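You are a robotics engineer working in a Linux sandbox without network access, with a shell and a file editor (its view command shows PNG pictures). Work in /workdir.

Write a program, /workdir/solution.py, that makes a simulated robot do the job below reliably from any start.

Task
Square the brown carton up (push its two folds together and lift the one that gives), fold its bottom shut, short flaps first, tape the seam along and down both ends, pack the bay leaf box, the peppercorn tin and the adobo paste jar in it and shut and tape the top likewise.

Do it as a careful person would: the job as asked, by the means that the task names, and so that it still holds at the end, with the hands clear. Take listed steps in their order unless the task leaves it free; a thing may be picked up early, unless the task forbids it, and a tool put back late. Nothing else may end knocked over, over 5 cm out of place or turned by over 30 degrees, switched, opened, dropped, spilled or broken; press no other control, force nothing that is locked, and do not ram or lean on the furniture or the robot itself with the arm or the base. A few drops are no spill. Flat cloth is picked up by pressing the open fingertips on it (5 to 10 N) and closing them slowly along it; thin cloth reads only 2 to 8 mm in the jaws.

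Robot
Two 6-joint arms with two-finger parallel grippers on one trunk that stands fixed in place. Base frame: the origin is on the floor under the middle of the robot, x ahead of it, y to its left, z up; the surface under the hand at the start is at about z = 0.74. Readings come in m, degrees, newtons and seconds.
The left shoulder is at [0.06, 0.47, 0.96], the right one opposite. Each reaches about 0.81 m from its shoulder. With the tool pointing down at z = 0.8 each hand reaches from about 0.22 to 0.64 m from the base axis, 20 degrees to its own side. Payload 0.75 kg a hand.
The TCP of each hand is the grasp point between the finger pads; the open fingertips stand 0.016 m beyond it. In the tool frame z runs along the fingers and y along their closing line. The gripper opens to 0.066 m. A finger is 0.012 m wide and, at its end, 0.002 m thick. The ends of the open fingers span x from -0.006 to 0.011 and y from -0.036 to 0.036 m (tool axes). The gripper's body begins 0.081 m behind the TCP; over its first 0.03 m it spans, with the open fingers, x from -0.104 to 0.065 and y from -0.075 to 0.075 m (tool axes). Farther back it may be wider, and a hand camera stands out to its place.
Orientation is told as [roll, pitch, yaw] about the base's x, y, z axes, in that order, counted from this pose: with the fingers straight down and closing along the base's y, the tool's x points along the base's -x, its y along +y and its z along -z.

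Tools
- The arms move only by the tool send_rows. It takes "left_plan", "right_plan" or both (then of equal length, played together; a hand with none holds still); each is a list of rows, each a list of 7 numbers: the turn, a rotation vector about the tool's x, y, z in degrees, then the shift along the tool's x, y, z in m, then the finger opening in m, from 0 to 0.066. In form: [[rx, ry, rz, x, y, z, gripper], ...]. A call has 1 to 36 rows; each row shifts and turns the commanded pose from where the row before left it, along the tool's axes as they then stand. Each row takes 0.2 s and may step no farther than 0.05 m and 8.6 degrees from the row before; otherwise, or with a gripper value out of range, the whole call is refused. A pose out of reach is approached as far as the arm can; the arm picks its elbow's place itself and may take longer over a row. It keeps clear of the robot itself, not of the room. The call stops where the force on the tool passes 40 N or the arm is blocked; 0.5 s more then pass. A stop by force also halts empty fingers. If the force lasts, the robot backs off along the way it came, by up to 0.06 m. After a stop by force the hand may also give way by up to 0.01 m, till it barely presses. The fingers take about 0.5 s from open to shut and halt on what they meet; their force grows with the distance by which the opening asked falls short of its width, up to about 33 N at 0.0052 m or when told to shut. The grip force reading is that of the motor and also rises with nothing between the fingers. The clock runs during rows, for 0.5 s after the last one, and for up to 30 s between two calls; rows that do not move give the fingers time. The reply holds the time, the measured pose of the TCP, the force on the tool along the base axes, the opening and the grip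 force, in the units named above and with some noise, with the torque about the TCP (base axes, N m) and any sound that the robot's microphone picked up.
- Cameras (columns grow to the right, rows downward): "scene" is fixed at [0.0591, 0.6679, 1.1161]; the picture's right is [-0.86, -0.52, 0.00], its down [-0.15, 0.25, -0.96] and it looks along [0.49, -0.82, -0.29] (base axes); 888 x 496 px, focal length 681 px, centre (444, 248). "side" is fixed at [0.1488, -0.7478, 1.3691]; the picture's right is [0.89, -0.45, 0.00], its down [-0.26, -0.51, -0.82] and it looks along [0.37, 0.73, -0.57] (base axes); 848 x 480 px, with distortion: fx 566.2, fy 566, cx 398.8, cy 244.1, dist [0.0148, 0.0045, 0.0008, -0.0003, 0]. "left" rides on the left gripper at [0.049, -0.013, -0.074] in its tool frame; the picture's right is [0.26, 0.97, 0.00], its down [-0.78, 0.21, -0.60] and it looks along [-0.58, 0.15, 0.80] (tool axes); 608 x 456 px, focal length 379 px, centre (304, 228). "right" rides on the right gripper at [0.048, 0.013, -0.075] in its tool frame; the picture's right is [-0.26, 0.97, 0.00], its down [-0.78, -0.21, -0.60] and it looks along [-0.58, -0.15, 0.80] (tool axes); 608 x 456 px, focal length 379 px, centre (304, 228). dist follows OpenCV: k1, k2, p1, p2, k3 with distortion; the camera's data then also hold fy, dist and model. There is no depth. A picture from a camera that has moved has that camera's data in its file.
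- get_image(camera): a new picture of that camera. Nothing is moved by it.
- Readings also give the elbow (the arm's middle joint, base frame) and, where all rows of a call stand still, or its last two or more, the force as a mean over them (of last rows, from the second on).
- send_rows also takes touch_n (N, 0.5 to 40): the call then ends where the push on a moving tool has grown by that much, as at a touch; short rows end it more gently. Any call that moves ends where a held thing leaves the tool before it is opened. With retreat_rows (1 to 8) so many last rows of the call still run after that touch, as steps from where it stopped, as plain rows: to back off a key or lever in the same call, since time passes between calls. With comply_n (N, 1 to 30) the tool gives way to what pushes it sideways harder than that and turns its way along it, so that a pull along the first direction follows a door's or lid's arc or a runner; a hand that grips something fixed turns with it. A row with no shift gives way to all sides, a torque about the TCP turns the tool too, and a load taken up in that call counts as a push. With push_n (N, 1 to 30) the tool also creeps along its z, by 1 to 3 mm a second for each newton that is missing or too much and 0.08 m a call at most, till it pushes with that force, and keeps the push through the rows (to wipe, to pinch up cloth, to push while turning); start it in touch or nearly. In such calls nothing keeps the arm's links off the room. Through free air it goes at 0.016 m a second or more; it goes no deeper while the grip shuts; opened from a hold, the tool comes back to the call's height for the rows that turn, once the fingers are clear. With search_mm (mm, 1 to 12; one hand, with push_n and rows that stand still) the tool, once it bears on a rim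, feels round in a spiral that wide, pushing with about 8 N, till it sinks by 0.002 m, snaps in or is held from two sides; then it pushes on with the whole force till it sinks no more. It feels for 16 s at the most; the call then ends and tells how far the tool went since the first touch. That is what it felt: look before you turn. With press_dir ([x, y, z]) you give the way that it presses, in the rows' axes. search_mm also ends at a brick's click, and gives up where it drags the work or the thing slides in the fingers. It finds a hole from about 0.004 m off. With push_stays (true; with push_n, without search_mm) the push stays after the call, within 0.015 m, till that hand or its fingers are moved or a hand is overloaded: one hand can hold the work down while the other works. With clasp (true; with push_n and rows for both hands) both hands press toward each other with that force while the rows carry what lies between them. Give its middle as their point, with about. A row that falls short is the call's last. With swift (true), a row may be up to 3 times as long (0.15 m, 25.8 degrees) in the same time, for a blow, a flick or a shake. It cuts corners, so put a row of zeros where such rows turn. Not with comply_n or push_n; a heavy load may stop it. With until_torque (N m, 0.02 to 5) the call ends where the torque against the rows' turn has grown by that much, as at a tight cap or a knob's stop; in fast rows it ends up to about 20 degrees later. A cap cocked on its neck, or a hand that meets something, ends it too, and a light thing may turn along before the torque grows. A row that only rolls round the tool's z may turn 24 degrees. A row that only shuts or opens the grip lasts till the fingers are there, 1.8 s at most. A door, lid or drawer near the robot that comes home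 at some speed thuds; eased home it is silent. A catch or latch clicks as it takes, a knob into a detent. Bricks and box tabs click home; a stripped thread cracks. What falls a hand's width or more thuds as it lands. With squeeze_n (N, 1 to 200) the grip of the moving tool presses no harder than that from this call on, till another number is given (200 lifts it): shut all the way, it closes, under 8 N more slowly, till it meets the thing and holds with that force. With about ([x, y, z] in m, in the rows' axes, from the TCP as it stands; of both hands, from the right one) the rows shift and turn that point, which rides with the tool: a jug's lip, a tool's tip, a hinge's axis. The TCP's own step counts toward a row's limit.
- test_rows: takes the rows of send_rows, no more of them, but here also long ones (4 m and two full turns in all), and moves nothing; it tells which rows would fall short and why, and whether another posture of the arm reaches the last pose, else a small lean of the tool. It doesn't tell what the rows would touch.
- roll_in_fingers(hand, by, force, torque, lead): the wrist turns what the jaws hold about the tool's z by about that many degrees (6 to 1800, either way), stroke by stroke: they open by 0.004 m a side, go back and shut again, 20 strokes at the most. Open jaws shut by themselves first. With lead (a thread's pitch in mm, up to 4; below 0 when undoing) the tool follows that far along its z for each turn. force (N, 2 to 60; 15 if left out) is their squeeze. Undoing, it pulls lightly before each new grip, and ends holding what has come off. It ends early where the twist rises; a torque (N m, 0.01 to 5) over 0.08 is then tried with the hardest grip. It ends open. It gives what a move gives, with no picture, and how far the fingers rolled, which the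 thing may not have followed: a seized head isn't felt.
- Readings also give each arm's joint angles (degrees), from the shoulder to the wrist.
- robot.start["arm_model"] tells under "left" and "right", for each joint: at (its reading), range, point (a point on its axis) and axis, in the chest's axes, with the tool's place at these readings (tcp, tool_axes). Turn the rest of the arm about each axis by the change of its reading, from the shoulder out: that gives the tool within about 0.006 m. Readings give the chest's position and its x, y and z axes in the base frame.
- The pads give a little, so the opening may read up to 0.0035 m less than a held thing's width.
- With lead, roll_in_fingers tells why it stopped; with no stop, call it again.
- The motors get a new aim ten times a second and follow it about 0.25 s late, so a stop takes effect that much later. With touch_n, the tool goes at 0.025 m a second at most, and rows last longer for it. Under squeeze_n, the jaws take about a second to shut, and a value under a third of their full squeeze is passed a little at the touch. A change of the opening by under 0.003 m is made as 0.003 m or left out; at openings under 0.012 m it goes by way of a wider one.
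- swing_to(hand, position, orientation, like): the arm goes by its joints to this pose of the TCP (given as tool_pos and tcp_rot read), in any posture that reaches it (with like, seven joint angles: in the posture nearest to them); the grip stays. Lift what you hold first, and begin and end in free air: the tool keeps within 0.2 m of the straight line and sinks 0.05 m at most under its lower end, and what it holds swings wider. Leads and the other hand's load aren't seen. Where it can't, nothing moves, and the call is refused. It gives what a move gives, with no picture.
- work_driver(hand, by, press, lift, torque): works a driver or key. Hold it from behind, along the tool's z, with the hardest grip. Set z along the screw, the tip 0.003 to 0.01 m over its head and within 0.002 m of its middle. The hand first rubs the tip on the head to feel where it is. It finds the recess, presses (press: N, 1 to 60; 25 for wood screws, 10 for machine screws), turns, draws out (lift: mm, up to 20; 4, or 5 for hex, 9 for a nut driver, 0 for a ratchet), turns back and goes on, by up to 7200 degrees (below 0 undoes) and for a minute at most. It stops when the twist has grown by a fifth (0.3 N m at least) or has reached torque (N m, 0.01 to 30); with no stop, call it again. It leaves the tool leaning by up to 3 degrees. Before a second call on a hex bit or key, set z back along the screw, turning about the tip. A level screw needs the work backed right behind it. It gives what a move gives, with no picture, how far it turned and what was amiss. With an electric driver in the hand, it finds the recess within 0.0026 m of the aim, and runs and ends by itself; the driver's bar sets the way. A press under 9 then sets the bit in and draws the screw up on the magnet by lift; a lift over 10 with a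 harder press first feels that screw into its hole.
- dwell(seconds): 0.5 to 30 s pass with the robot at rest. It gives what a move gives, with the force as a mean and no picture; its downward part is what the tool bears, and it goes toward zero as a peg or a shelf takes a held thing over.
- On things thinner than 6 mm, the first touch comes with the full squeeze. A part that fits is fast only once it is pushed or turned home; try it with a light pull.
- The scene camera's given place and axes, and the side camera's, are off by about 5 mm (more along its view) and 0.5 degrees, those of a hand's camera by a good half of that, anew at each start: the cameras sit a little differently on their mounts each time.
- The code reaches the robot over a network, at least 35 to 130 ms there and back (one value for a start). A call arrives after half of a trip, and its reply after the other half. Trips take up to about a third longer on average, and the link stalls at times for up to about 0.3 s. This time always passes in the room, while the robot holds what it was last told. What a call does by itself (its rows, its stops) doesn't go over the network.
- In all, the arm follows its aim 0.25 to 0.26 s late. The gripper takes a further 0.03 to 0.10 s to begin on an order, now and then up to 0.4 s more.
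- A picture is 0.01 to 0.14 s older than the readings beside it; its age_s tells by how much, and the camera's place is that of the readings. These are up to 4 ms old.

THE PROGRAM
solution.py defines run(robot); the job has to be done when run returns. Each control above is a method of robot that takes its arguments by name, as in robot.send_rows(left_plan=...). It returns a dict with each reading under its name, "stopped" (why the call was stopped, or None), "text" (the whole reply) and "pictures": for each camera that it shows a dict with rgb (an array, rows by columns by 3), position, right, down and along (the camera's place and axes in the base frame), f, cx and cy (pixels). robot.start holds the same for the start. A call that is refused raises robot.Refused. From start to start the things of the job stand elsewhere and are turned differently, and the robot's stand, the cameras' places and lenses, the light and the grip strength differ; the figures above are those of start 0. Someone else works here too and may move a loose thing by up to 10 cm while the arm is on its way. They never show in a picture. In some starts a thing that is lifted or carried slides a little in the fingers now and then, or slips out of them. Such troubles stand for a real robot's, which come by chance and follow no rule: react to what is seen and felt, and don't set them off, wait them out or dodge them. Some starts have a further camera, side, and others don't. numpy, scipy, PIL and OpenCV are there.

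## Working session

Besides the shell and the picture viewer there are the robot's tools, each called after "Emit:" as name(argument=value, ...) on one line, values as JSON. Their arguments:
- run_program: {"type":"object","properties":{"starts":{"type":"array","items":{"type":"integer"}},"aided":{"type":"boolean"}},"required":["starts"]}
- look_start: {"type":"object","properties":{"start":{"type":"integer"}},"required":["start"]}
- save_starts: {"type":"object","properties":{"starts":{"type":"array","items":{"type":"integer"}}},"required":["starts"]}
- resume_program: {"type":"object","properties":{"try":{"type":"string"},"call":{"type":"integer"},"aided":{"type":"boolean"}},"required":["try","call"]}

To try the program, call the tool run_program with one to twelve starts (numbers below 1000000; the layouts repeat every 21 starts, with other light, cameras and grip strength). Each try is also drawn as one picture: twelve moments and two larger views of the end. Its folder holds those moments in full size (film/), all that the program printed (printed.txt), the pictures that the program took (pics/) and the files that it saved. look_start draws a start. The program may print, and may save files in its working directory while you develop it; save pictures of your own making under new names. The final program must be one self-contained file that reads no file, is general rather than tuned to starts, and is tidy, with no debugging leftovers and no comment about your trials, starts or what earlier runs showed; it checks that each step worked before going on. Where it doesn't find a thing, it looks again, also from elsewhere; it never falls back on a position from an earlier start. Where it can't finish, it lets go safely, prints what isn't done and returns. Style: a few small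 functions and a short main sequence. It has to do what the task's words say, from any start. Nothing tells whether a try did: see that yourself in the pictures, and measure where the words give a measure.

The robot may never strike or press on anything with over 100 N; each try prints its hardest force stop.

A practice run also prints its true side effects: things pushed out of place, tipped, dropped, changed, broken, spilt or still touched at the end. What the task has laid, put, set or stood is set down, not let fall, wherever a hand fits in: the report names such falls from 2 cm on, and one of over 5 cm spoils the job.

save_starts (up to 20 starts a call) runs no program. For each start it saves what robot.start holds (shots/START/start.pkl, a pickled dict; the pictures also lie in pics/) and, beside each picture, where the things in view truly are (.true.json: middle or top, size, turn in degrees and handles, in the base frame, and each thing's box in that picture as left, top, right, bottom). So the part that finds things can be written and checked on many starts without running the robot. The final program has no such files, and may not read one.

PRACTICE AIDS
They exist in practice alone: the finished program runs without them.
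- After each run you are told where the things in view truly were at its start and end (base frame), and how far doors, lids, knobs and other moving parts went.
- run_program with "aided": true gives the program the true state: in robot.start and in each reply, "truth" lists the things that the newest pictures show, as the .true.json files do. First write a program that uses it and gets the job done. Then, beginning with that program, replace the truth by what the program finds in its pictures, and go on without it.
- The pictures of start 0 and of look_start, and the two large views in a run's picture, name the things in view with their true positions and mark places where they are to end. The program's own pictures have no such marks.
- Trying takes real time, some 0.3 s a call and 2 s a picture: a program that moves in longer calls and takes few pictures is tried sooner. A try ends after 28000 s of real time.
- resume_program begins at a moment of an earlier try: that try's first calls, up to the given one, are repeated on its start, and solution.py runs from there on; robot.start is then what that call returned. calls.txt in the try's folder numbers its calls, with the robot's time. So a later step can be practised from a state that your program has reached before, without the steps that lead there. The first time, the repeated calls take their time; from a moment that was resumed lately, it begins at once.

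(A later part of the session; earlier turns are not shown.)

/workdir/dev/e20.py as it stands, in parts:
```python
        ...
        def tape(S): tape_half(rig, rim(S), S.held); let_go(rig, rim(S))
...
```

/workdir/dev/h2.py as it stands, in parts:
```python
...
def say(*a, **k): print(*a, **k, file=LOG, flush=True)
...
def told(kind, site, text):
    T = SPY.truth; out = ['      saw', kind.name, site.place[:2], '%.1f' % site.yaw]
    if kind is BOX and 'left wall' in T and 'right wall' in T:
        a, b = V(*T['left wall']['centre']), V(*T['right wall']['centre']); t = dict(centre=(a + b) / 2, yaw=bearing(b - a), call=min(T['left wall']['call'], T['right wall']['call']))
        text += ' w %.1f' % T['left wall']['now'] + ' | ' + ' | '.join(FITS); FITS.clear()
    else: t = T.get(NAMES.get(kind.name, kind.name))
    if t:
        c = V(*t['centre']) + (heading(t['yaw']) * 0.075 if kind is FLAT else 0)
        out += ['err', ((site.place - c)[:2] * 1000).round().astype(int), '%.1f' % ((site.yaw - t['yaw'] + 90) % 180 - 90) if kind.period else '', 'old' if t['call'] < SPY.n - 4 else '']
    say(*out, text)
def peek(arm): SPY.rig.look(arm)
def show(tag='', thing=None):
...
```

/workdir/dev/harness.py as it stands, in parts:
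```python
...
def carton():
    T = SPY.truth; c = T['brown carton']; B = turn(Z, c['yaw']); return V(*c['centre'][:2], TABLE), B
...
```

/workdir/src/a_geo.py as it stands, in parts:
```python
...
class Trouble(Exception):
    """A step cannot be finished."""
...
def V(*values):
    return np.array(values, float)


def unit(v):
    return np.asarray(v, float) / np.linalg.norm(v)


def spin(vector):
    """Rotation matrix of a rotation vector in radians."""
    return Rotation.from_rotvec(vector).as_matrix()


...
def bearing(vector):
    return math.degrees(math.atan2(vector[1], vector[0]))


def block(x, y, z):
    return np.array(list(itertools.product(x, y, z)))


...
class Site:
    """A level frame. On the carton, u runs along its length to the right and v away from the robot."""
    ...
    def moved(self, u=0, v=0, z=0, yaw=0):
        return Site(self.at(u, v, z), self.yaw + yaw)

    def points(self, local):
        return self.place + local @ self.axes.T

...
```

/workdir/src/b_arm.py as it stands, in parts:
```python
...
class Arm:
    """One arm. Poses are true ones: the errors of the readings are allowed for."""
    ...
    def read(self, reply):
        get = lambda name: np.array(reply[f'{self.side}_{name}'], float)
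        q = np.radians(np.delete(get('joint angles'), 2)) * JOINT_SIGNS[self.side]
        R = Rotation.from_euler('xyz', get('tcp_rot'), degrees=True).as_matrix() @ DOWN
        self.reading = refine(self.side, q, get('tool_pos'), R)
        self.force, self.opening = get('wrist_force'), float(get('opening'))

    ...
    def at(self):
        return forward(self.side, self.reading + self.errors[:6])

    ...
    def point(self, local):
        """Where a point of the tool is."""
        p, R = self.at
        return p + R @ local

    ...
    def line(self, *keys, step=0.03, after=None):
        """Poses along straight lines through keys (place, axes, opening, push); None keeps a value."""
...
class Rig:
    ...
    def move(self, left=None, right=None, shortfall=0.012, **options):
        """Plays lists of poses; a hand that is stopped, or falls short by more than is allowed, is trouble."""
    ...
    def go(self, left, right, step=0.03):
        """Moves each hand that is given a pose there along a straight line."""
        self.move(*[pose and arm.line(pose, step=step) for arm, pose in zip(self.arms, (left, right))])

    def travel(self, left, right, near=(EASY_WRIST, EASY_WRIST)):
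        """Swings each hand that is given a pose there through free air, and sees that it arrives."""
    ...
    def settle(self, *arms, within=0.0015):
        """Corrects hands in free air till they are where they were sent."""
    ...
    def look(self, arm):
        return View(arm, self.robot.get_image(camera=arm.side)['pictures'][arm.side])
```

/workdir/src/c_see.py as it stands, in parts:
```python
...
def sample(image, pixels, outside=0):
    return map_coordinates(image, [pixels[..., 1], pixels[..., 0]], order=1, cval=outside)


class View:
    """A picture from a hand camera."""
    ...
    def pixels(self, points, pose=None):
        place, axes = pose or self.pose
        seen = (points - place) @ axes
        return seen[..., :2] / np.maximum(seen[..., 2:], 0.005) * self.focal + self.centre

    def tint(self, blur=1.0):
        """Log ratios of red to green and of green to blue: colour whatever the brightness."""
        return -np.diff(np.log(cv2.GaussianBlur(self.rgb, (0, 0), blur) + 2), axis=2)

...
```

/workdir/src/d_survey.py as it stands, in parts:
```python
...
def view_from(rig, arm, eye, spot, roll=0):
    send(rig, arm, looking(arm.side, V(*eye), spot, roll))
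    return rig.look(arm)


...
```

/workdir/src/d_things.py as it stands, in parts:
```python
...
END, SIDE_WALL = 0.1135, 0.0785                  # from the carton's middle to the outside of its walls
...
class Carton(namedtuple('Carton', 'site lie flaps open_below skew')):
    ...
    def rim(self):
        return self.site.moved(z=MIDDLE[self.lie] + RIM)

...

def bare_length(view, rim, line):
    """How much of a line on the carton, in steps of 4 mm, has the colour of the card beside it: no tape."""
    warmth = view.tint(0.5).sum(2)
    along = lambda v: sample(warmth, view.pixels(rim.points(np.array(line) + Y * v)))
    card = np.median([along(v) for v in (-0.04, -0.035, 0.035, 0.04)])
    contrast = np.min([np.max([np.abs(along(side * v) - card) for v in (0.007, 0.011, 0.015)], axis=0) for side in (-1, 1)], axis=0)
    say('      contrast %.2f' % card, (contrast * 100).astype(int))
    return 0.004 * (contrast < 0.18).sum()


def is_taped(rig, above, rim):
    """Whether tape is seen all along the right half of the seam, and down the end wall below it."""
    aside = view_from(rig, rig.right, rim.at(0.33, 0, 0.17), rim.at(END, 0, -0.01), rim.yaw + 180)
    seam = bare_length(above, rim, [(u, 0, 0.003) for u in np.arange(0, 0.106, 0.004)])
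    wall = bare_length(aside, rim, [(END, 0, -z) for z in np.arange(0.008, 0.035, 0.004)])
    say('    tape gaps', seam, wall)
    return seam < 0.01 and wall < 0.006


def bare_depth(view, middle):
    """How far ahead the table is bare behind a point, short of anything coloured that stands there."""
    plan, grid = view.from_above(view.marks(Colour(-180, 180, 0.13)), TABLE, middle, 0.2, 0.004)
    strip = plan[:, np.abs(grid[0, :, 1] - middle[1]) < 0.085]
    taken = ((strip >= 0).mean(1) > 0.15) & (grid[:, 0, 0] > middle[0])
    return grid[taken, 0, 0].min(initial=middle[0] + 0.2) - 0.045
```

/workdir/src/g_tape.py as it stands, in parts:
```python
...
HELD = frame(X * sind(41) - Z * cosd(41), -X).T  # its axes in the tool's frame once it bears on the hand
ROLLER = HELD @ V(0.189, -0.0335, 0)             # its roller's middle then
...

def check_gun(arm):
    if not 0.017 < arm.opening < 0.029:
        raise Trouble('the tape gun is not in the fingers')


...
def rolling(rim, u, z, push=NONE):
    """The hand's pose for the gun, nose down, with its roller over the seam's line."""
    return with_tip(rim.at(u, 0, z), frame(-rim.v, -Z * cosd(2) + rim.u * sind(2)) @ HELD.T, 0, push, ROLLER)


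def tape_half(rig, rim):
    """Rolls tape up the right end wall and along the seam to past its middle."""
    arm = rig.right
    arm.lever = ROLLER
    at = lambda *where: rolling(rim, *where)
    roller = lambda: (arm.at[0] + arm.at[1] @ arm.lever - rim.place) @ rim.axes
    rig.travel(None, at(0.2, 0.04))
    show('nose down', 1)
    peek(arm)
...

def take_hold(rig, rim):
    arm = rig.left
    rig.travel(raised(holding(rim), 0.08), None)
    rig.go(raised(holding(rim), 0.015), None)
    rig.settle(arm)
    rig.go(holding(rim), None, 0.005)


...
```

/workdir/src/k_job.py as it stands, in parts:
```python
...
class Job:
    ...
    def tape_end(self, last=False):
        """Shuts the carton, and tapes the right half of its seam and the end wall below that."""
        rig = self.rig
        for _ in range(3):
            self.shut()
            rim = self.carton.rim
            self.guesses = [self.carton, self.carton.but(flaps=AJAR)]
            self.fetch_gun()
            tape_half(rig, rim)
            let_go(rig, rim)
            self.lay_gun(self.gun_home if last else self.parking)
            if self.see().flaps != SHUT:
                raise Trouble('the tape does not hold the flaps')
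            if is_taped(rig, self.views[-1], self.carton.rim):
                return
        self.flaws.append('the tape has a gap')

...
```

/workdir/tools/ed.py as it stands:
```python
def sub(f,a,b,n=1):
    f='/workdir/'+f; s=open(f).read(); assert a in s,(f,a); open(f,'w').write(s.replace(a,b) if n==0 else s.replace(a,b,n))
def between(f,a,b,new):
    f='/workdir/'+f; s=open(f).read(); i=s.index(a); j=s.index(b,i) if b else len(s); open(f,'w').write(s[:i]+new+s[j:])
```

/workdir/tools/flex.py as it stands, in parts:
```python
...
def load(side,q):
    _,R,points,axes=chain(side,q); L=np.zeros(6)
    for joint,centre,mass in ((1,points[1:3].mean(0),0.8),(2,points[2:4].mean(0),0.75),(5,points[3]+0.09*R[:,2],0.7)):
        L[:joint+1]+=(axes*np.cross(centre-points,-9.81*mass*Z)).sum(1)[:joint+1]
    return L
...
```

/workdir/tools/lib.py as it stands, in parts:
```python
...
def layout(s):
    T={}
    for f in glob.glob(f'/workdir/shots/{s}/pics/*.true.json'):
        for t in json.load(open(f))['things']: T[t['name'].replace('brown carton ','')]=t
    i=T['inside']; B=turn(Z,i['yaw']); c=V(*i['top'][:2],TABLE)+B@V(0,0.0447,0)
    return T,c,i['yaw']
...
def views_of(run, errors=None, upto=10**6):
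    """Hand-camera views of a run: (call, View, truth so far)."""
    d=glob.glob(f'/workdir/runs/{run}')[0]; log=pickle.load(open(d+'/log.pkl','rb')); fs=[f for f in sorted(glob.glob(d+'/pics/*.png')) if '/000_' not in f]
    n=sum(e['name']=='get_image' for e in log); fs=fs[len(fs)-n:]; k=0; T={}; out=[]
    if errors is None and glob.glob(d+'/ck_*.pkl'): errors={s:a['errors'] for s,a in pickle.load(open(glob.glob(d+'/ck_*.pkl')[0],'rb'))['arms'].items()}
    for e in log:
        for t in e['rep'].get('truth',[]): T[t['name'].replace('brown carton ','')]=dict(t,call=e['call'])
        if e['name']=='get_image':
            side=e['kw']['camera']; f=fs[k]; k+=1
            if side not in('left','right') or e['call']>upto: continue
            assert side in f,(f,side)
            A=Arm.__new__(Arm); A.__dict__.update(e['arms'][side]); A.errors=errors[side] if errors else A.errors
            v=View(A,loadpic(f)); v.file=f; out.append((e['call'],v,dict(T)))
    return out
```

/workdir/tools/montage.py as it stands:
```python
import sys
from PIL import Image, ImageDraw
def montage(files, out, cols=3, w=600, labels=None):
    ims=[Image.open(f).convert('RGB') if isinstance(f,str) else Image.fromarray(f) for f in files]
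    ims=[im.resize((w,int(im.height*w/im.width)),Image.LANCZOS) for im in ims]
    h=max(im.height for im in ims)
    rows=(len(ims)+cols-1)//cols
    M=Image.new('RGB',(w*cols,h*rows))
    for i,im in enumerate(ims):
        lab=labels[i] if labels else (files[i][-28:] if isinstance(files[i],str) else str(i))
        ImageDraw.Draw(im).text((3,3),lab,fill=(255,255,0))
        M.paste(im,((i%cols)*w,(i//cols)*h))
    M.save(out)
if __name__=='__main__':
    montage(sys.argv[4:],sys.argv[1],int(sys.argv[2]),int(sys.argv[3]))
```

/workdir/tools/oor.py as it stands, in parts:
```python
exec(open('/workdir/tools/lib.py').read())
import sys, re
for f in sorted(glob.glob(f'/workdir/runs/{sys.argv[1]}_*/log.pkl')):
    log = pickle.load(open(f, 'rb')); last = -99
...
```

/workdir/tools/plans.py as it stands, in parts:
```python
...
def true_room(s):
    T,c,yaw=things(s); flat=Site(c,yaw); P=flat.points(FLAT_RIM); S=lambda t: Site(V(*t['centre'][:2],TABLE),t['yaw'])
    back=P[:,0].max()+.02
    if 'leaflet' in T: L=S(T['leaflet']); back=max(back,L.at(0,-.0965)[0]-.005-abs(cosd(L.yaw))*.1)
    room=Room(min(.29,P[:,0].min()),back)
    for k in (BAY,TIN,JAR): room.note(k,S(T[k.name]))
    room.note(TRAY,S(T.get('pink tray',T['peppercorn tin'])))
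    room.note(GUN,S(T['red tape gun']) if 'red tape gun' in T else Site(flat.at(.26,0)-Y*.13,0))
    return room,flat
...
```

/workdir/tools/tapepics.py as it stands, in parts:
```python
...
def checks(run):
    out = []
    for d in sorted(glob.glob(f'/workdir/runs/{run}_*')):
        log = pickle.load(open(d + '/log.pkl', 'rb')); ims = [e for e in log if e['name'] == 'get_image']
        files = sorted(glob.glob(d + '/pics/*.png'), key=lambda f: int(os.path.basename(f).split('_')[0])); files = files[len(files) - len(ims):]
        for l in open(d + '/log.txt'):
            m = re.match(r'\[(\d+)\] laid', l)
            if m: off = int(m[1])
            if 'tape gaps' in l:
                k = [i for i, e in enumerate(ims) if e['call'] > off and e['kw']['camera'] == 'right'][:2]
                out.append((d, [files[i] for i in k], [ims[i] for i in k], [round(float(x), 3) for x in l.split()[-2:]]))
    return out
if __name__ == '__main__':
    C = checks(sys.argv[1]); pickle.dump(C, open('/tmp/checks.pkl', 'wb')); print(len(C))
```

```bash
cd /workdir && cat > tools/roller.py <<'EOF'
exec(open('/workdir/tools/lib.py').read())
import re
def true_rim(T):
    a, b = V(*T['left wall']['centre']), V(*T['right wall']['centre']); u = unit((b - a) * V(1, 1, 0)); u = u if u[1] < 0 else -u
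    return Site((a + b) / 2 + Z * 0.051, bearing(u))
def true_roller(T, R):
    g = T['red tape gun']; c, h = V(*g['centre']), V(*g['handles'][0]); d = unit(h - c)
    G0 = R @ HELD; loc = unit(V(-0.093, -0.0173, 0)); d0 = G0 @ loc; G = spin(np.cross(d0, d)) @ G0
    return c + G @ V(0.141, -0.0505, 0), G
rows = []
for d in sorted(glob.glob(f'/workdir/runs/{sys.argv[1]}_*')):
    log = pickle.load(open(d + '/log.pkl', 'rb')); L = open(d + '/log.txt').read().split('\n'); T = {}; S = {}
    for e in log:
        for t in e['rep'].get('truth', []): T[t['name'].replace('brown carton ', '')] = dict(t, call=e['call'])
        S[e['call']] = (e, dict(T))
    for l in L:
        m = re.match(r'\[(\d+)\] (wall|up|top|rolled|nose)', l)
        if m:
            e, T = S[int(m[1])]; A = Arm.__new__(Arm); A.__dict__.update(e['arms']['right']); A.read(e['rep']); rim = true_rim(T)
            p, G = true_roller(T, A.at[1]); x = (p - rim.place) @ rim.axes * 1000; ax = G[:, 2] @ rim.axes
            if m[2] == 'nose': cur = dict(start=d[-3:]); rows.append(cur)
            cur[m[2]] = (x, np.degrees(ax[[0, 2]]), str(e['rep'].get('heard', '')).count('rip'), ((A.point(ROLLER) - rim.place) @ rim.axes * 1000), e['call'] - T['red tape gun']['call'])
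        if 'tape gaps' in l: cur['bad'] = float(l.split()[-1]) > 0.006
pickle.dump(rows, open('/tmp/rows.pkl', 'wb'))
f = lambda v: '/'.join('%.0f' % x for x in v); seen = {}
for r in rows:
    seen[r['start']] = seen.get(r['start'], 0) + 1
    if 'bad' in r and (r['bad'] or seen[r['start']] in (1, 3)):
        print(r['start'], 'BAD' if r['bad'] else 'ok ', *[f"{k} {f(r[k][0])} a{f(r[k][1])} r{r[k][2]}" + ('old' if r[k][4] else '') for k in ('wall', 'up', 'top')])
EOF
python3 tools/roller.py 072
```

```text
378 ok  wall 125/-8/-38 a-1/1 r1 up 126/-7/-16 a-1/1 r1 top 96/-2/14 a0/-0 r1
378 ok  wall 125/-5/-38 a-1/0 r1 up 126/-10/-14 a-1/1 r1 top 97/-1/14 a-0/-0 r1
381 ok  wall 127/8/-39 a0/-1 r1 up 124/7/-17 a-0/-1 r1 top 92/9/14 a1/-1 r1
381 ok  wall 127/1/-44 a0/-0 r1 up 125/-4/-22 a-0/1 r1 top 94/5/14 a0/-0 r1
383 ok  wall 124/-3/-39 a-0/-0 r1 up 126/-5/-15 a-0/0 r1 top 96/4/14 a0/-1 r1
383 BAD wall 124/-14/-42 a-1/2 r0 up 125/-16/-18 a-1/2 r0 top 98/2/14 a0/-1 r1
383 ok  wall 125/-10/-41 a-1/1 r1 up 125/-11/-18 a-1/1 r1 top 96/2/14 a0/-1 r1
385 ok  wall 125/-0/-38 a0/-1 r1 up 125/-2/-17 a0/-1 r1 top 97/6/14 a0/-1 r1
385 ok  wall 126/-6/-40 a-0/0 r1 up 124/-8/-18 a-0/0 r1 top 92/1/14 a-1/0 r1
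386 BAD wall 126/-12/-38 a-1/2 r0 up 124/-14/-14 a-1/2 r0 top 96/-4/14 a-0/0 r1
386 BAD wall 126/-15/-39 a-1/2 r0 up 124/-15/-17 a-1/2 r0 top 98/-3/14 a-0/0 r1
386 ok  wall 124/-9/-34 a-0/1 r1 up 126/-9/-12 a-0/1 r1 top 94/-3/14 a0/0 r1
386 BAD wall 126/-17/-38 a-0/3 r0 up 124/-16/-16 a-0/2 r0 top 99/-7/14 a0/1 r1
387 ok  wall 125/3/-45 a0/-1 r1 up 126/1/-22 a0/-1 r1 top 95/14/14 a1/-2 r1
387 ok  wall 126/3/-43 a0/-1 r1 up 124/1/-19 a1/-1 r1 top 93/8/14 a1/-1 r1
387 BAD wall 125/-1/-41 a0/-1 r0 up 125/-2/-18 a0/-1 r0 top 93/4/15 a1/-1 r1
390 ok  wall 126/-3/-39 a-0/0 r1 up 125/-3/-18 a-0/0 r1 top 96/5/14 a0/-0 r1
390 ok  wall 124/-4/-36 a-0/1 r1 up 124/-9/-15 a-0/2 r1 top 97/-1/14 a0/1 r1
392 ok  wall 125/-0/-37 a-1/-0 r1 up 126/-3/-15 a-1/-0 r1 top 97/6/14 a-0/-0 r1
392 ok  wall 125/-5/-35 a-1/1 r1 up 126/-7/-12 a-2/1 r1 top 101/-1/14 a-0/0 r1
393 ok  wall 125/-1/-43 a-0/-1 r1 up 125/-3/-20 a-0/-1 r1 top 92/3/14 a1/-1 r1
393 ok  wall 125/-2/-43 a-0/-1 r1 up 126/-3/-20 a-0/-1 r1 top 94/3/14 a-0/-1 r1
393 BAD wall 124/16/-41 a1/-4 r0 up 124/16/-19 a1/-4 r0 top 91/19/15 a1/-4 r0
394 ok  wall 125/-5/-41 a-0/-0 r0 up 125/-6/-17 a-0/-0 r1 top 96/4/14 a0/-1 r1
394 BAD wall 127/7/-35 a1/-2 r1 up 124/7/-11 a1/-2 r0 top 95/10/14 a1/-2 r1
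395 ok  wall 124/-2/-42 a-1/-0 r1 up 125/-5/-21 a-0/-0 r1 top 92/2/15 a0/-1 r1
395 ok  wall 126/9/-38 a0/-3 r1 up 125/6/-15 a-1/-2 r0 top 95/12/15 a1/-3 r1
397 ok  wall 125/3/-41 a-0/-1 r1 up 126/0/-19 a0/-0 r1 top 94/8/14 a0/-2 r1
```

```bash
cd /workdir && cat > tools/tapecheck.py <<'EOF'
exec(open('/workdir/tools/lib.py').read())
import os
from PIL import Image
C = pickle.load(open('/tmp/checks.pkl', 'rb')); D = []; logs = {}
for d, files, ims, gaps in C:
    if d not in logs: logs = {d: pickle.load(open(d + '/log.pkl', 'rb'))}; n = 0
    T = {}
    for e in logs[d]:
        if e['call'] > ims[1]['call']: break
        for t in e['rep'].get('truth', []): T[t['name'].replace('brown carton ', '')] = t
    a, b = V(*T['left wall']['centre']), V(*T['right wall']['centre']); u = unit((b - a) * V(1, 1, 0)); u = u if u[1] < 0 else -u
    rim = Site((a + b) / 2 + Z * 0.051, bearing(u)); S = []
    for f, e in zip(files, ims):
        A = Arm.__new__(Arm); A.__dict__.update(e['arms']['right']); v = View(A, dict(e['rep']['pictures']['right'], rgb=np.array(Image.open(f).convert('RGB'))))
        L = np.log(cv2.GaussianBlur(v.rgb, (0, 0), 1) + 2); vs = np.arange(-0.045, 0.0451, 0.002)
        top = v.pixels(rim.points(block(np.arange(-0.104, 0.106, 0.004), vs, [0.003]))); wall = v.pixels(rim.points(np.array([(END, y, -z) for z in np.arange(0.008, 0.075, 0.004) for y in vs])))
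        S.append([np.stack([sample(L[..., c], px) for c in range(3)], -1).reshape(-1, len(vs), 3) for px in (top, wall)])
    D.append((d[-3:], n, gaps, S)); n += 1
pickle.dump(D, open('/tmp/tape.pkl', 'wb'))
EOF
python3 tools/tapecheck.py; cat > /tmp/w.py <<'EOF'
import pickle, numpy as np
D = pickle.load(open('/tmp/tape.pkl','rb')); vs = np.arange(-0.045, 0.0451, 0.002)
def con(S):
    out = []
    for s in (-1, 1):
        card = np.median(S[:, (s*vs > 0.032) & (s*vs < 0.042)], axis=1); tape = S[:, (s*vs > 0.004) & (s*vs < 0.016)]
        d = np.median(tape, axis=1) - card
        out.append(np.linalg.norm(np.c_[d.mean(1), -np.diff(d, axis=1)], axis=1))
    return np.mean(out, axis=0)
for name, k in (('above', 0), ('aside', 1)):
    pos = np.array([np.sort(con(S[k][0])[26:52])[1] for s, n, g, S in D]); neg = np.array([np.sort(con(S[k][0])[2:14])[-2] for s, n, g, S in D if n == 0])
    print(name, 'tape', np.sort(pos)[:10].round(2), 'bare', np.sort(neg)[-5:].round(2))
pos = np.array([np.sort(np.maximum(con(S[0][0]), con(S[1][0]))[26:52])[1] for s, n, g, S in D]); print('both', [(D[i][:2], round(float(pos[i]),2)) for i in np.argsort(pos)[:5]])
w = np.array([np.sort(con(S[1][1])[:7])[1] for s, n, g, S in D]); print('wall', [(D[i][0], D[i][2][1], round(float(w[i]),2)) for i in np.argsort(w)[:11]])
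print('wall length', np.bincount([int((con(S[1][1]) > 0.12).sum()) for s, n, g, S in D]))
EOF
python3 /tmp/w.py
```

```text
above tape [0.01 0.12 0.12 0.12 0.13 0.13 0.13 0.13 0.13 0.13] bare [0.02 0.03 0.03 0.03 0.03]
aside tape [0.01 0.14 0.15 0.15 0.15 0.15 0.15 0.15 0.15 0.15] bare [0.02 0.03 0.03 0.03 0.03]
both [(('393', 3), 0.01), (('397', 1), 0.18), (('393', 2), 0.19), (('397', 2), 0.19), (('397', 0), 0.19)]
wall [('387', 0.028, 0.01), ('386', 0.028, 0.01), ('386', 0.028, 0.02), ('394', 0.016, 0.02), ('393', 0.028, 0.03), ('383', 0.028, 0.03), ('386', 0.028, 0.03), ('387', 0.0, 0.24), ('383', 0.0, 0.24), ('383', 0.0, 0.25), ('386', 0.0, 0.25)]
wall length [ 5  0  1  0  0  0  0  0  5  3  1  3  0 12 20  7  6 18]
```

```bash
cd /workdir && cat > /tmp/e.py <<'EOF'
exec(open('/workdir/tools/ed.py').read())
between('src/d_things.py', 'def bare_length', 'def bare_depth', '''def bare_length(view, rim, line):
    """How much of a line on the carton, in steps of 4 mm, looks like the card on either side of it: no tape."""
    shades = np.dstack([np.log(view.rgb.mean(2) + 2), view.tint()]).transpose(2, 0, 1)

    def strip(*offsets):
        pixels = view.pixels(rim.points(np.array(line) + Y * V(*offsets)[:, None, None]))
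        return np.median([sample(shade, pixels) for shade in shades], axis=1)
    contrast = np.mean([np.linalg.norm(strip(*side * V(0.005, 0.01, 0.015)) - strip(*side * V(0.033, 0.037, 0.041)), axis=0)
                        for side in (-1, 1)], axis=0)
    say('      contrast', (contrast * 100).astype(int))
    return 0.004 * (contrast < 0.07).sum()


def is_taped(rig, rim):
    """Whether tape is seen all along the right half of the seam, and down the end wall below it."""
    view = view_from(rig, rig.right, rim.at(0.33, 0, 0.17), rim.at(END, 0, -0.01), rim.yaw + 180)
    seam = bare_length(view, rim, [(u, 0, 0.003) for u in np.arange(0, 0.106, 0.004)])
    wall = bare_length(view, rim, [(END, 0, -z) for z in np.arange(0.008, 0.038, 0.004)])
    say('    tape gaps', seam, wall)
    return seam < 0.01 and wall < 0.006


''')
sub('src/k_job.py', 'is_taped(rig, self.views[-1], self.carton.rim)', 'is_taped(rig, self.carton.rim)')
between('src/g_tape.py', 'def tape_half', 'def take_hold', '''def press_on_wall(rig, rim, z):
    """Presses the roller on the right end wall till it bears; returns how far in that is, and whether tape came off."""
    u, ripped = 0.122, False
    rig.go(None, rolling(rim, 0.131, z), 0.005)
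    for _ in range(3):
        rig.go(None, rolling(rim, u, z, -9 * rim.u), 0.005)
        ripped |= 'rip' in rig.heard
        slack = u - (rig.right.point(ROLLER) - rim.place) @ rim.u
        show(f'wall {u:.3f} slack {slack:.3f} {ripped}', 1)
        if slack < 0.009:
            break
        u -= min(0.008, slack - 0.005)
    return u, ripped


def tape_half(rig, seam):
    """Rolls tape up the right end wall and along the seam to past its middle."""
    arm = rig.right
    arm.lever = ROLLER
    rig.travel(None, rolling(seam, 0.2, 0.04))
    show('nose down', 1)
    for aside in (0.003, 0.013, -0.009):         # the gun hangs a little differently each time
        rim = seam.moved(v=aside)
        rig.go(None, rolling(rim, 0.145, -0.034), 0.02)
        rig.settle(arm)
        u, ripped = press_on_wall(rig, rim, -0.034)
        if ripped:
            break
        rig.go(None, rolling(rim, 0.138, -0.034), 0.006)
    else:
        raise Trouble('the tape does not stick')
    rig.go(None, rolling(rim, u, -0.008, Z - 9 * rim.u), 0.004)
    show('up', 1)
    rig.go(None, rolling(rim, 0.138, -0.008), 0.006)
    at = lambda *where: rolling(rim.moved(v=-0.006), *where)
    rig.move(right=arm.line(at(0.136, 0.033), at(0.093, 0.033), step=0.02))
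    rig.settle(arm)
    rig.move(right=arm.line(at(0.093, 0.021), at(0.093, 0.02, -6 * Z), step=0.005))
    show('top', 1)
    rig.go(None, at(-0.02, 0.02, -rim.u - 6 * Z), 0.006)
    show('rolled', 1)
    rig.move(right=arm.line(at(-0.02, 0.036), at(0.02, 0.07), at(0.2, 0.07), step=0.015))
    show('off', 1)


''')
sub('src/g_tape.py', "    check_gun(arm)\n    peek(arm)\n", "    check_gun(arm)\n")
EOF
python3 /tmp/e.py
for s in 385 390; do echo == $s; awk '/CHECKPOINT stand/{p=1} p' runs/072_start$s/log.txt | grep -E "gripped|lifted|stopped in|put |heard" | grep -v TROUBLE | sed -E 's/ w [0-9.]+ b .*\| / | /; s/; the commanded.*//' | cut -c1-150 | head -9; done; echo == 383; grep -B3 -m1 "cannot reach" runs/072_start383/log.txt | sed -E 's/ b [-0-9/]+ t [-0-9/]+//' | cut -c1-190
```

```text
== 385
[629] gripped t=1052 l:e1/-2/6 F10/-6/-0 o49 r:e-3/0/-3 F4/-0/2 o66 | 582/123/763 -79/1 in hand 6/4/12 
[630] lifted t=1054 l:e0/1/0 F2/-1/-6 o49 r:e-3/0/-3 F3/-1/1 o66 | 581/126/838 -79/0 in hand 5/4/12 
[637] put t=1062 l:e0/-1/3 F-3/5/4 o49 r:e-3/0/-3 F2/-0/1 o66 | 303/64/759 -145/1 in hand 10/2/10 
[654] gripped t=1094 l:e1/2/2 F3/-0/1 o66 r:e1/-0/-2 F1/3/4 o49 | 302/65/758 -144/0 in hand 15/-2/4 
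    call 655 stopped in row 12 (right hand): the held thing left the tool
    call 684 stopped in row 1 (right hand): the force on the tool passed its limit at 40 N (the readings are from after the stop)
    call 685 heard: thud
== 390
[552] gripped t=974 l:e-0/-0/-2 F5/-3/5 o49 r:e-1/-1/0 F4/-2/1 o66 | 561/162/762 -58/0 in hand 2/-0/7 
[553] lifted t=976 l:e-1/2/-1 F1/-1/-6 o49 r:e-1/-1/0 F2/-1/0 o66 | 561/164/843 -58/0 in hand 2/0/6 
[559] put t=983 l:e1/-2/3 F-2/2/3 o49 r:e-1/-1/0 F2/-0/0 o66 | 331/18/765 -84/1 in hand 3/-0/7 
[576] gripped t=1012 l:e-3/2/1 F3/-1/0 o66 r:e1/1/3 F2/3/-0 o49 | 331/18/759 -84/0 in hand 20/-1/7 
[577] lifted t=1016 l:e-3/2/1 F2/-1/0 o66 r:e1/-0/1 F0/2/-6 o49 | 330/31/921 -86/49 in hand 24/-1/45 
    call 579 heard: thud
    call 579 stopped in row 8 (right hand): the held thing left the tool
[608] gripped t=1071 l:e-1/-0/0 F-10/9/2 o51 r:e-2/-1/-2 F3/-1/1 o66 | 490/124/765 -62/0 in hand 1/0/11 
[609] lifted t=1074 l:e-2/1/-2 F1/-2/-7 o51 r:e-2/-1/-2 F2/-1/1 o66 | 490/126/842 -62/0 in hand 1/1/12 
== 383
[798] clasp t=1451 l:e-2/-2/-1 F-11/13/4 o0 r:e3/-1/2 F17/-2/-5 o0 w 89.5 382/-128/792 55/90
[799] turned t=1458 l:e4/3/-1 F-7/18/7 o0 r:e5/-4/2 F4/-8/-8 o0 w 89.5 489/-107/792 -32/90
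      saw carton [ 0.451 -0.172] -212.7 err [1 1] -0.3   w 89.5 | upr/-220/0.0/90/90/90/90 0.72 58.3k | upr/-125/0.0/90/90/90/90 0.34 32.4k
TROUBLE the right hand cannot reach [ 0.578 -0.261  0.966] @ ['turn_round', 'steer', 'travel', 'swing', 'solve']
```

```bash
cd /workdir && cat > tools/trace.py <<'EOF'
# trace.py RUNDIR first last thing : per call, the hand's and the thing's state
exec(open('/workdir/tools/lib.py').read())
d, a, b, name = sys.argv[1], int(sys.argv[2]), int(sys.argv[3]), sys.argv[4]; side = sys.argv[5] if len(sys.argv) > 5 else 'right'
f = lambda v: '/'.join('%.0f' % x for x in v); last = None
for e in pickle.load(open(glob.glob(f'/workdir/runs/{d}')[0] + '/log.pkl', 'rb')):
    if a <= e['call'] <= b and side + '_tool_pos' in e['rep']:
        A = Arm.__new__(Arm); A.__dict__.update(e['arms'][side]); A.read(e['rep']); p, R = A.at; t = [t for t in e['rep'].get('truth', []) if name in t['name']]
        s = (f(p * 1000), 'o%.0f g%.0f' % (A.opening * 1000, e['rep'][side + '_gripper_force']), *([f(V(*t[0]['centre']) * 1000), f([t[0]['yaw'], t[0]['tilt']]), 'ih', f(R.T @ (V(*t[0]['centre']) - p) * 1000)] if t else []), e['rep'].get('heard', ''), (e['rep']['stopped'] or '')[11:40])
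        if s != last: print(e['call'], e['name'][:4], *s)
        last = s
EOF
python3 tools/trace.py 072_start385 654 660 bay;  python3 tools/trace.py 072_start385 672 686 bay | tail -8; for s in 386 390 397; do c=$(grep -m1 -oP "call \K\d+(?= stopped in row [357] \(right hand\): the held)" runs/072_start$s/log.txt); echo == $s; python3 tools/trace.py 072_start$s $((c-1)) $((c+1)) gun; done
```

```text
654 send 311/73/769 o49 g7 302/65/758 -144/0 ih 15/-2/4  
655 send 312/74/881 o33 g0 315/74/758 -144/0 ih 54/-2/110  row 12 (right hand): the held
656 send 298/53/1035 o0 g0 315/74/758 -144/0 ih 98/11/260  
657 swin 298/53/1036 o0 g0 315/74/758 -144/0 ih 98/11/261  
658 swin 298/52/1045 o0 g0 315/74/758 -144/0 ih 104/10/269  
659 send 456/-206/1028 o66 g0 315/74/758 -144/0 ih -386/-121/85  
679 send 321/86/802 o66 g0 318/20/758 -143/0 ih 56/-53/20  
680 send 326/93/786 o66 g0 318/20/764 -142/8 ih 54/-54/-5  
681 send 325/92/785 o66 g0 318/19/763 -142/8 ih 54/-54/-5  
682 send 322/89/785 o66 g0 315/17/757 -142/0 ih 56/-54/2  
683 send 322/90/785 o66 g0 316/18/758 -142/1 ih 55/-54/1  
684 send 323/77/759 o54 g1 69/-204/91 -9/120 ih 621/-104/440  row 1 (right hand): the force
685 send 316/73/938 o0 g10 thud 
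686 swin 316/74/939 o0 g11  
== 386
56 send 409/-560/766 o22 g12 456/-544/769 0/0 ih -47/17/-3  
57 send 422/-560/832 o0 g17 456/-546/769 1/0 ih -33/14/63  row 5 (right hand): the held 
58 send 420/-558/1002 o0 g17 456/-546/769 1/0 ih -35/11/234  
== 390
442 send 386/-680/770 o22 g13 433/-668/769 -6/0 ih -46/16/1  
443 send 407/-684/857 o0 g15 426/-679/769 -4/0 ih -18/7/88  row 7 (right hand): the held 
444 send 405/-682/1028 o0 g16 426/-679/769 -4/0 ih -18/7/259  
== 397
934 send 508/-667/920 o22 g33 557/-642/883 3/40 ih -51/22/36  
935 send 509/-664/971 o0 g26 411/-616/786 0/90 ih 97/58/183  row 3 (right hand): the held 
936 send 510/-665/1038 o0 g26 411/-616/786 0/90 ih 96/58/251  
```

```bash
cd /workdir; ls; wc -l src/*.py dev/*.py; cat mk.sh; cat dev/h2.py
```

```text
calib1.pkl
dev
dry
last
lg
lq
mk.sh
old
pics
runs
shots
solution.py
src
start0
tm
tools
view
   196 src/a_geo.py
   232 src/b_arm.py
   279 src/c_see.py
    42 src/d_survey.py
   152 src/d_things.py
   205 src/e_carton.py
   139 src/f_flaps.py
   121 src/g_tape.py
   171 src/h_plan.py
   127 src/i_pack.py
   274 src/k_job.py
    28 dev/e20.py
    14 dev/e21.py
    14 dev/e22.py
    17 dev/e23.py
    33 dev/f0.py
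    91 dev/h2.py
    66 dev/harness.py
    22 dev/k1.py
    13 dev/t1.py
   121 dev/x1.py
  2357 total
#!/bin/sh
# mk.sh [RESUME_RUN RESUME_NAME] with STOP from the environment
cd /workdir; { cat src/[a-x]_*.py dev/h2.py; if [ -n "$1" ]; then echo "RESUME = ('$1', '$2')"; else echo "RESUME = None"; fi; echo "STOP = '$STOP'"; } > solution.py; python3 -c "import ast;ast.parse(open('solution.py').read())"
import os, pickle, time, traceback, io
np.set_printoptions(precision=3, suppress=True, linewidth=170)
DRY = False
FITS = []
LOG = open('log.txt', 'w')
def say(*a, **k): print(*a, **k, file=LOG, flush=True)
class Spy:
    def __init__(s, robot, first=0):
        s.robot = robot; s.start = robot.start; s.Refused = robot.Refused; s.n = first; s.log = []; s.truth = {}; s.rig = None; s.rep = robot.start; s.note('start', {}, robot.start)
    def note(s, name, kw, rep):
        for t in rep.get('truth', []):
            n = t['name'].replace('brown carton ', ''); old = s.truth.get(n)
            if old and 'centre' in t and n in ('bay leaf box', 'peppercorn tin', 'adobo paste jar', 'pink tray', 'leaflet', 'red tape gun', 'brown carton'):
                far = all(np.linalg.norm(V(*r[h + '_tool_pos']) - c) > (0.13 if 'tin' in n or 'jar' in n or 'bay' in n else 0.22) for r in (rep, s.rep) if 'left_tool_pos' in r for h in ('left', 'right') for c in (V(*t['centre']), V(*old['centre'])))
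                if (far or n in ('pink tray', 'leaflet')) and np.linalg.norm(V(*t['centre']) - old['centre']) > 0.006: say('    MOVED', n, old['centre'], t['centre'], old['yaw'], t['yaw'], t['tilt'], 'calls', old['call'], s.n)
            s.truth[n] = dict(t, call=s.n)
        if 'left_tool_pos' in rep: s.rep = rep
        arms = {a.side: pickle.loads(pickle.dumps(a.__dict__)) for a in (s.rig.left, s.rig.right)} if s.rig else None
        s.log.append(dict(call=s.n, name=name, kw={k: v for k, v in kw.items() if 'plan' not in k}, arms=arms,
                          rep={k: ({c: {a: b for a, b in p.items() if a != 'rgb'} for c, p in v.items()} if k == 'pictures' else v) for k, v in rep.items()}))
        if name not in ('start', 'get_image'):
            for line in rep['text'].split('\n'):
                if line.strip() and not line.startswith(('t:', 'left_', 'right_', 'chest', 'left joints', 'right joints', 'truth', 'stops so far')): say('    call', s.n, line[:230])
    def __getattr__(s, name):
        def call(**kw):
            rep = getattr(s.robot, name)(**kw); s.n += 1; s.note(name, kw, rep); return rep
        return call
NAMES = {'tray': 'pink tray', 'tape gun': 'red tape gun', 'flat carton': 'brown carton'}
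def told(kind, site, text):
    T = SPY.truth; out = ['      saw', kind.name, site.place[:2], '%.1f' % site.yaw]
    if kind is BOX and 'left wall' in T and 'right wall' in T:
        a, b = V(*T['left wall']['centre']), V(*T['right wall']['centre']); t = dict(centre=(a + b) / 2, yaw=bearing(b - a), call=min(T['left wall']['call'], T['right wall']['call']))
        text += ' w %.1f' % T['left wall']['now'] + ' | ' + ' | '.join(FITS); FITS.clear()
    else: t = T.get(NAMES.get(kind.name, kind.name))
    if t:
        c = V(*t['centre']) + (heading(t['yaw']) * 0.075 if kind is FLAT else 0)
        out += ['err', ((site.place - c)[:2] * 1000).round().astype(int), '%.1f' % ((site.yaw - t['yaw'] + 90) % 180 - 90) if kind.period else '', 'old' if t['call'] < SPY.n - 4 else '']
    say(*out, text)
def peek(arm): SPY.rig.look(arm)
def show(tag='', thing=None):
    T = SPY.truth; g = lambda n: T.get(n, {}).get('now'); c = T.get('brown carton', {}); r = SPY.rig
    f = lambda v: '/'.join('-' if x is None else f'{x:.0f}' for x in v)
    out = [f"[{SPY.n}] {tag} t={SPY.rep['t']:.0f}"] + [f"{a.side[0]}:e{f((a.at[0] - a.goal[0]) * 1000)} F{f(a.force)} o{a.opening * 1000:.0f}" + (f' J{f(np.degrees(a.reading - a.target))}' if np.abs(a.reading - a.target).max() > 0.1 else '') for a in (r.left, r.right)]
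    if T: out += ['w', g('left wall'), 'b', f([g(n + ' bottom flap') for n in ('left', 'right', 'front', 'back')]), 't', f([g(n + ' top flap') for n in ('left', 'right', 'front', 'back')]), f(V(*c.get('centre', (0, 0, 0))) * 1000), f([c.get('yaw'), c.get('tilt')])]
    t = T.get('red tape gun' if thing == 1 else thing.name) if thing else None
    if t:
        arm = min(r.arms, key=lambda a: np.linalg.norm(a.at[0] - t['centre'])); p, R = arm.at
        out += ['|', f(V(*t['centre']) * 1000), f([t['yaw'], t['tilt']]), 'in hand', f(R.T @ (V(*t['centre']) - p) * 1000), 'old' if t['call'] != SPY.n else '']
    say(*out)
def pack_state(x):
    if isinstance(x, Site): return ('@site', x.place, x.yaw)
    if isinstance(x, Room): return ('@room', x.front, x.back, {n: pack_state(s) for n, (k, s) in x.things.items()})
    if isinstance(x, Carton): return ('@carton', pack_state(x.site), *x[1:])
    if isinstance(x, Kind): return ('@kind', x.name)
    if isinstance(x, list): return [pack_state(v) for v in x]
    if isinstance(x, dict): return {k: pack_state(v) for k, v in x.items() if k not in ('rig', 'views')}
    return x
def unpack_state(x):
    if isinstance(x, tuple) and x and isinstance(x[0], str) and x[0] == '@site': return Site(*x[1:])
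    if isinstance(x, tuple) and x and isinstance(x[0], str) and x[0] == '@room':
        r = Room(*x[1:3]); [r.note(k, unpack_state(x[3][k.name])) for k in (BAY, TIN, JAR, TRAY, GUN, BOX) if k.name in x[3]]; return r
    if isinstance(x, tuple) and x and isinstance(x[0], str) and x[0] == '@carton': return Carton(unpack_state(x[1]), *x[2:])
    if isinstance(x, tuple) and x and isinstance(x[0], str) and x[0] == '@kind': return next(k for k in (BAY, TIN, JAR) if k.name == x[1])
    if isinstance(x, list): return [unpack_state(v) for v in x]
    if isinstance(x, dict): return {k: unpack_state(v) for k, v in x.items()}
    return x
def checkpoint(name, job):
    r = SPY.rig
    r.wait(0.5) if SPY.log[-1]['name'] == 'get_image' else None
    pickle.dump(dict(call=SPY.n, arms={a.side: a.__dict__ for a in r.arms}, truth=SPY.truth, state=pack_state(job.__dict__)), open(f'ck_{name}.pkl', 'wb'))
    say('CHECKPOINT', name, SPY.n)
def steps_of(job):
    face = lambda p: [(p + 'tape1', job.tape_end), (p + 'spin', job.turn_round), (p + 'tape2', lambda: job.tape_end(p == 't_'))]
    return [('survey', job.survey), ('plan', job.make_room), ('square', job.square_up), ('upend', job.upend), *face('b_'),
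            ('back', lambda: job.turn_over(LAY_BACK)), ('stand', lambda: job.turn_over(STAND_UP)), *[(f'pack{i}', lambda i=i: job.pack(i)) for i in (1, 2, 3)], *face('t_'), ('gun', job.return_gun)]
def run(robot):
    global SPY
    here = os.getcwd().split('start')[-1]
    ck = pickle.load(open(f'/workdir/runs/{RESUME[0]}_start{here}/ck_{RESUME[1]}.pkl', 'rb')) if RESUME else None
    SPY = Spy(robot, ck['call'] if ck else 0); rig = SPY.rig = Rig(SPY); job = SPY.job = Job(rig)
    if ck:
        SPY.truth = {**ck['truth'], **SPY.truth}; job.__dict__.update(unpack_state(ck['state']))
        for a in rig.arms: a.__dict__.update(ck['arms'][a.side])
    todo = steps_of(job)
    names = [n for n, _ in todo]
    try:
        for name, step in todo[names.index(RESUME[1]) + 1 if RESUME else 0:]:
            job.insist(step); checkpoint(name, job)
            if name == STOP: break
    except Exception: say('FAILED', *[l for l in traceback.format_exc().split('\n') if 'File' in l or 'Error' in l or 'Trouble' in l][-6:], sep='\n')
    finally: pickle.dump(SPY.log, open('log.pkl', 'wb'))
```

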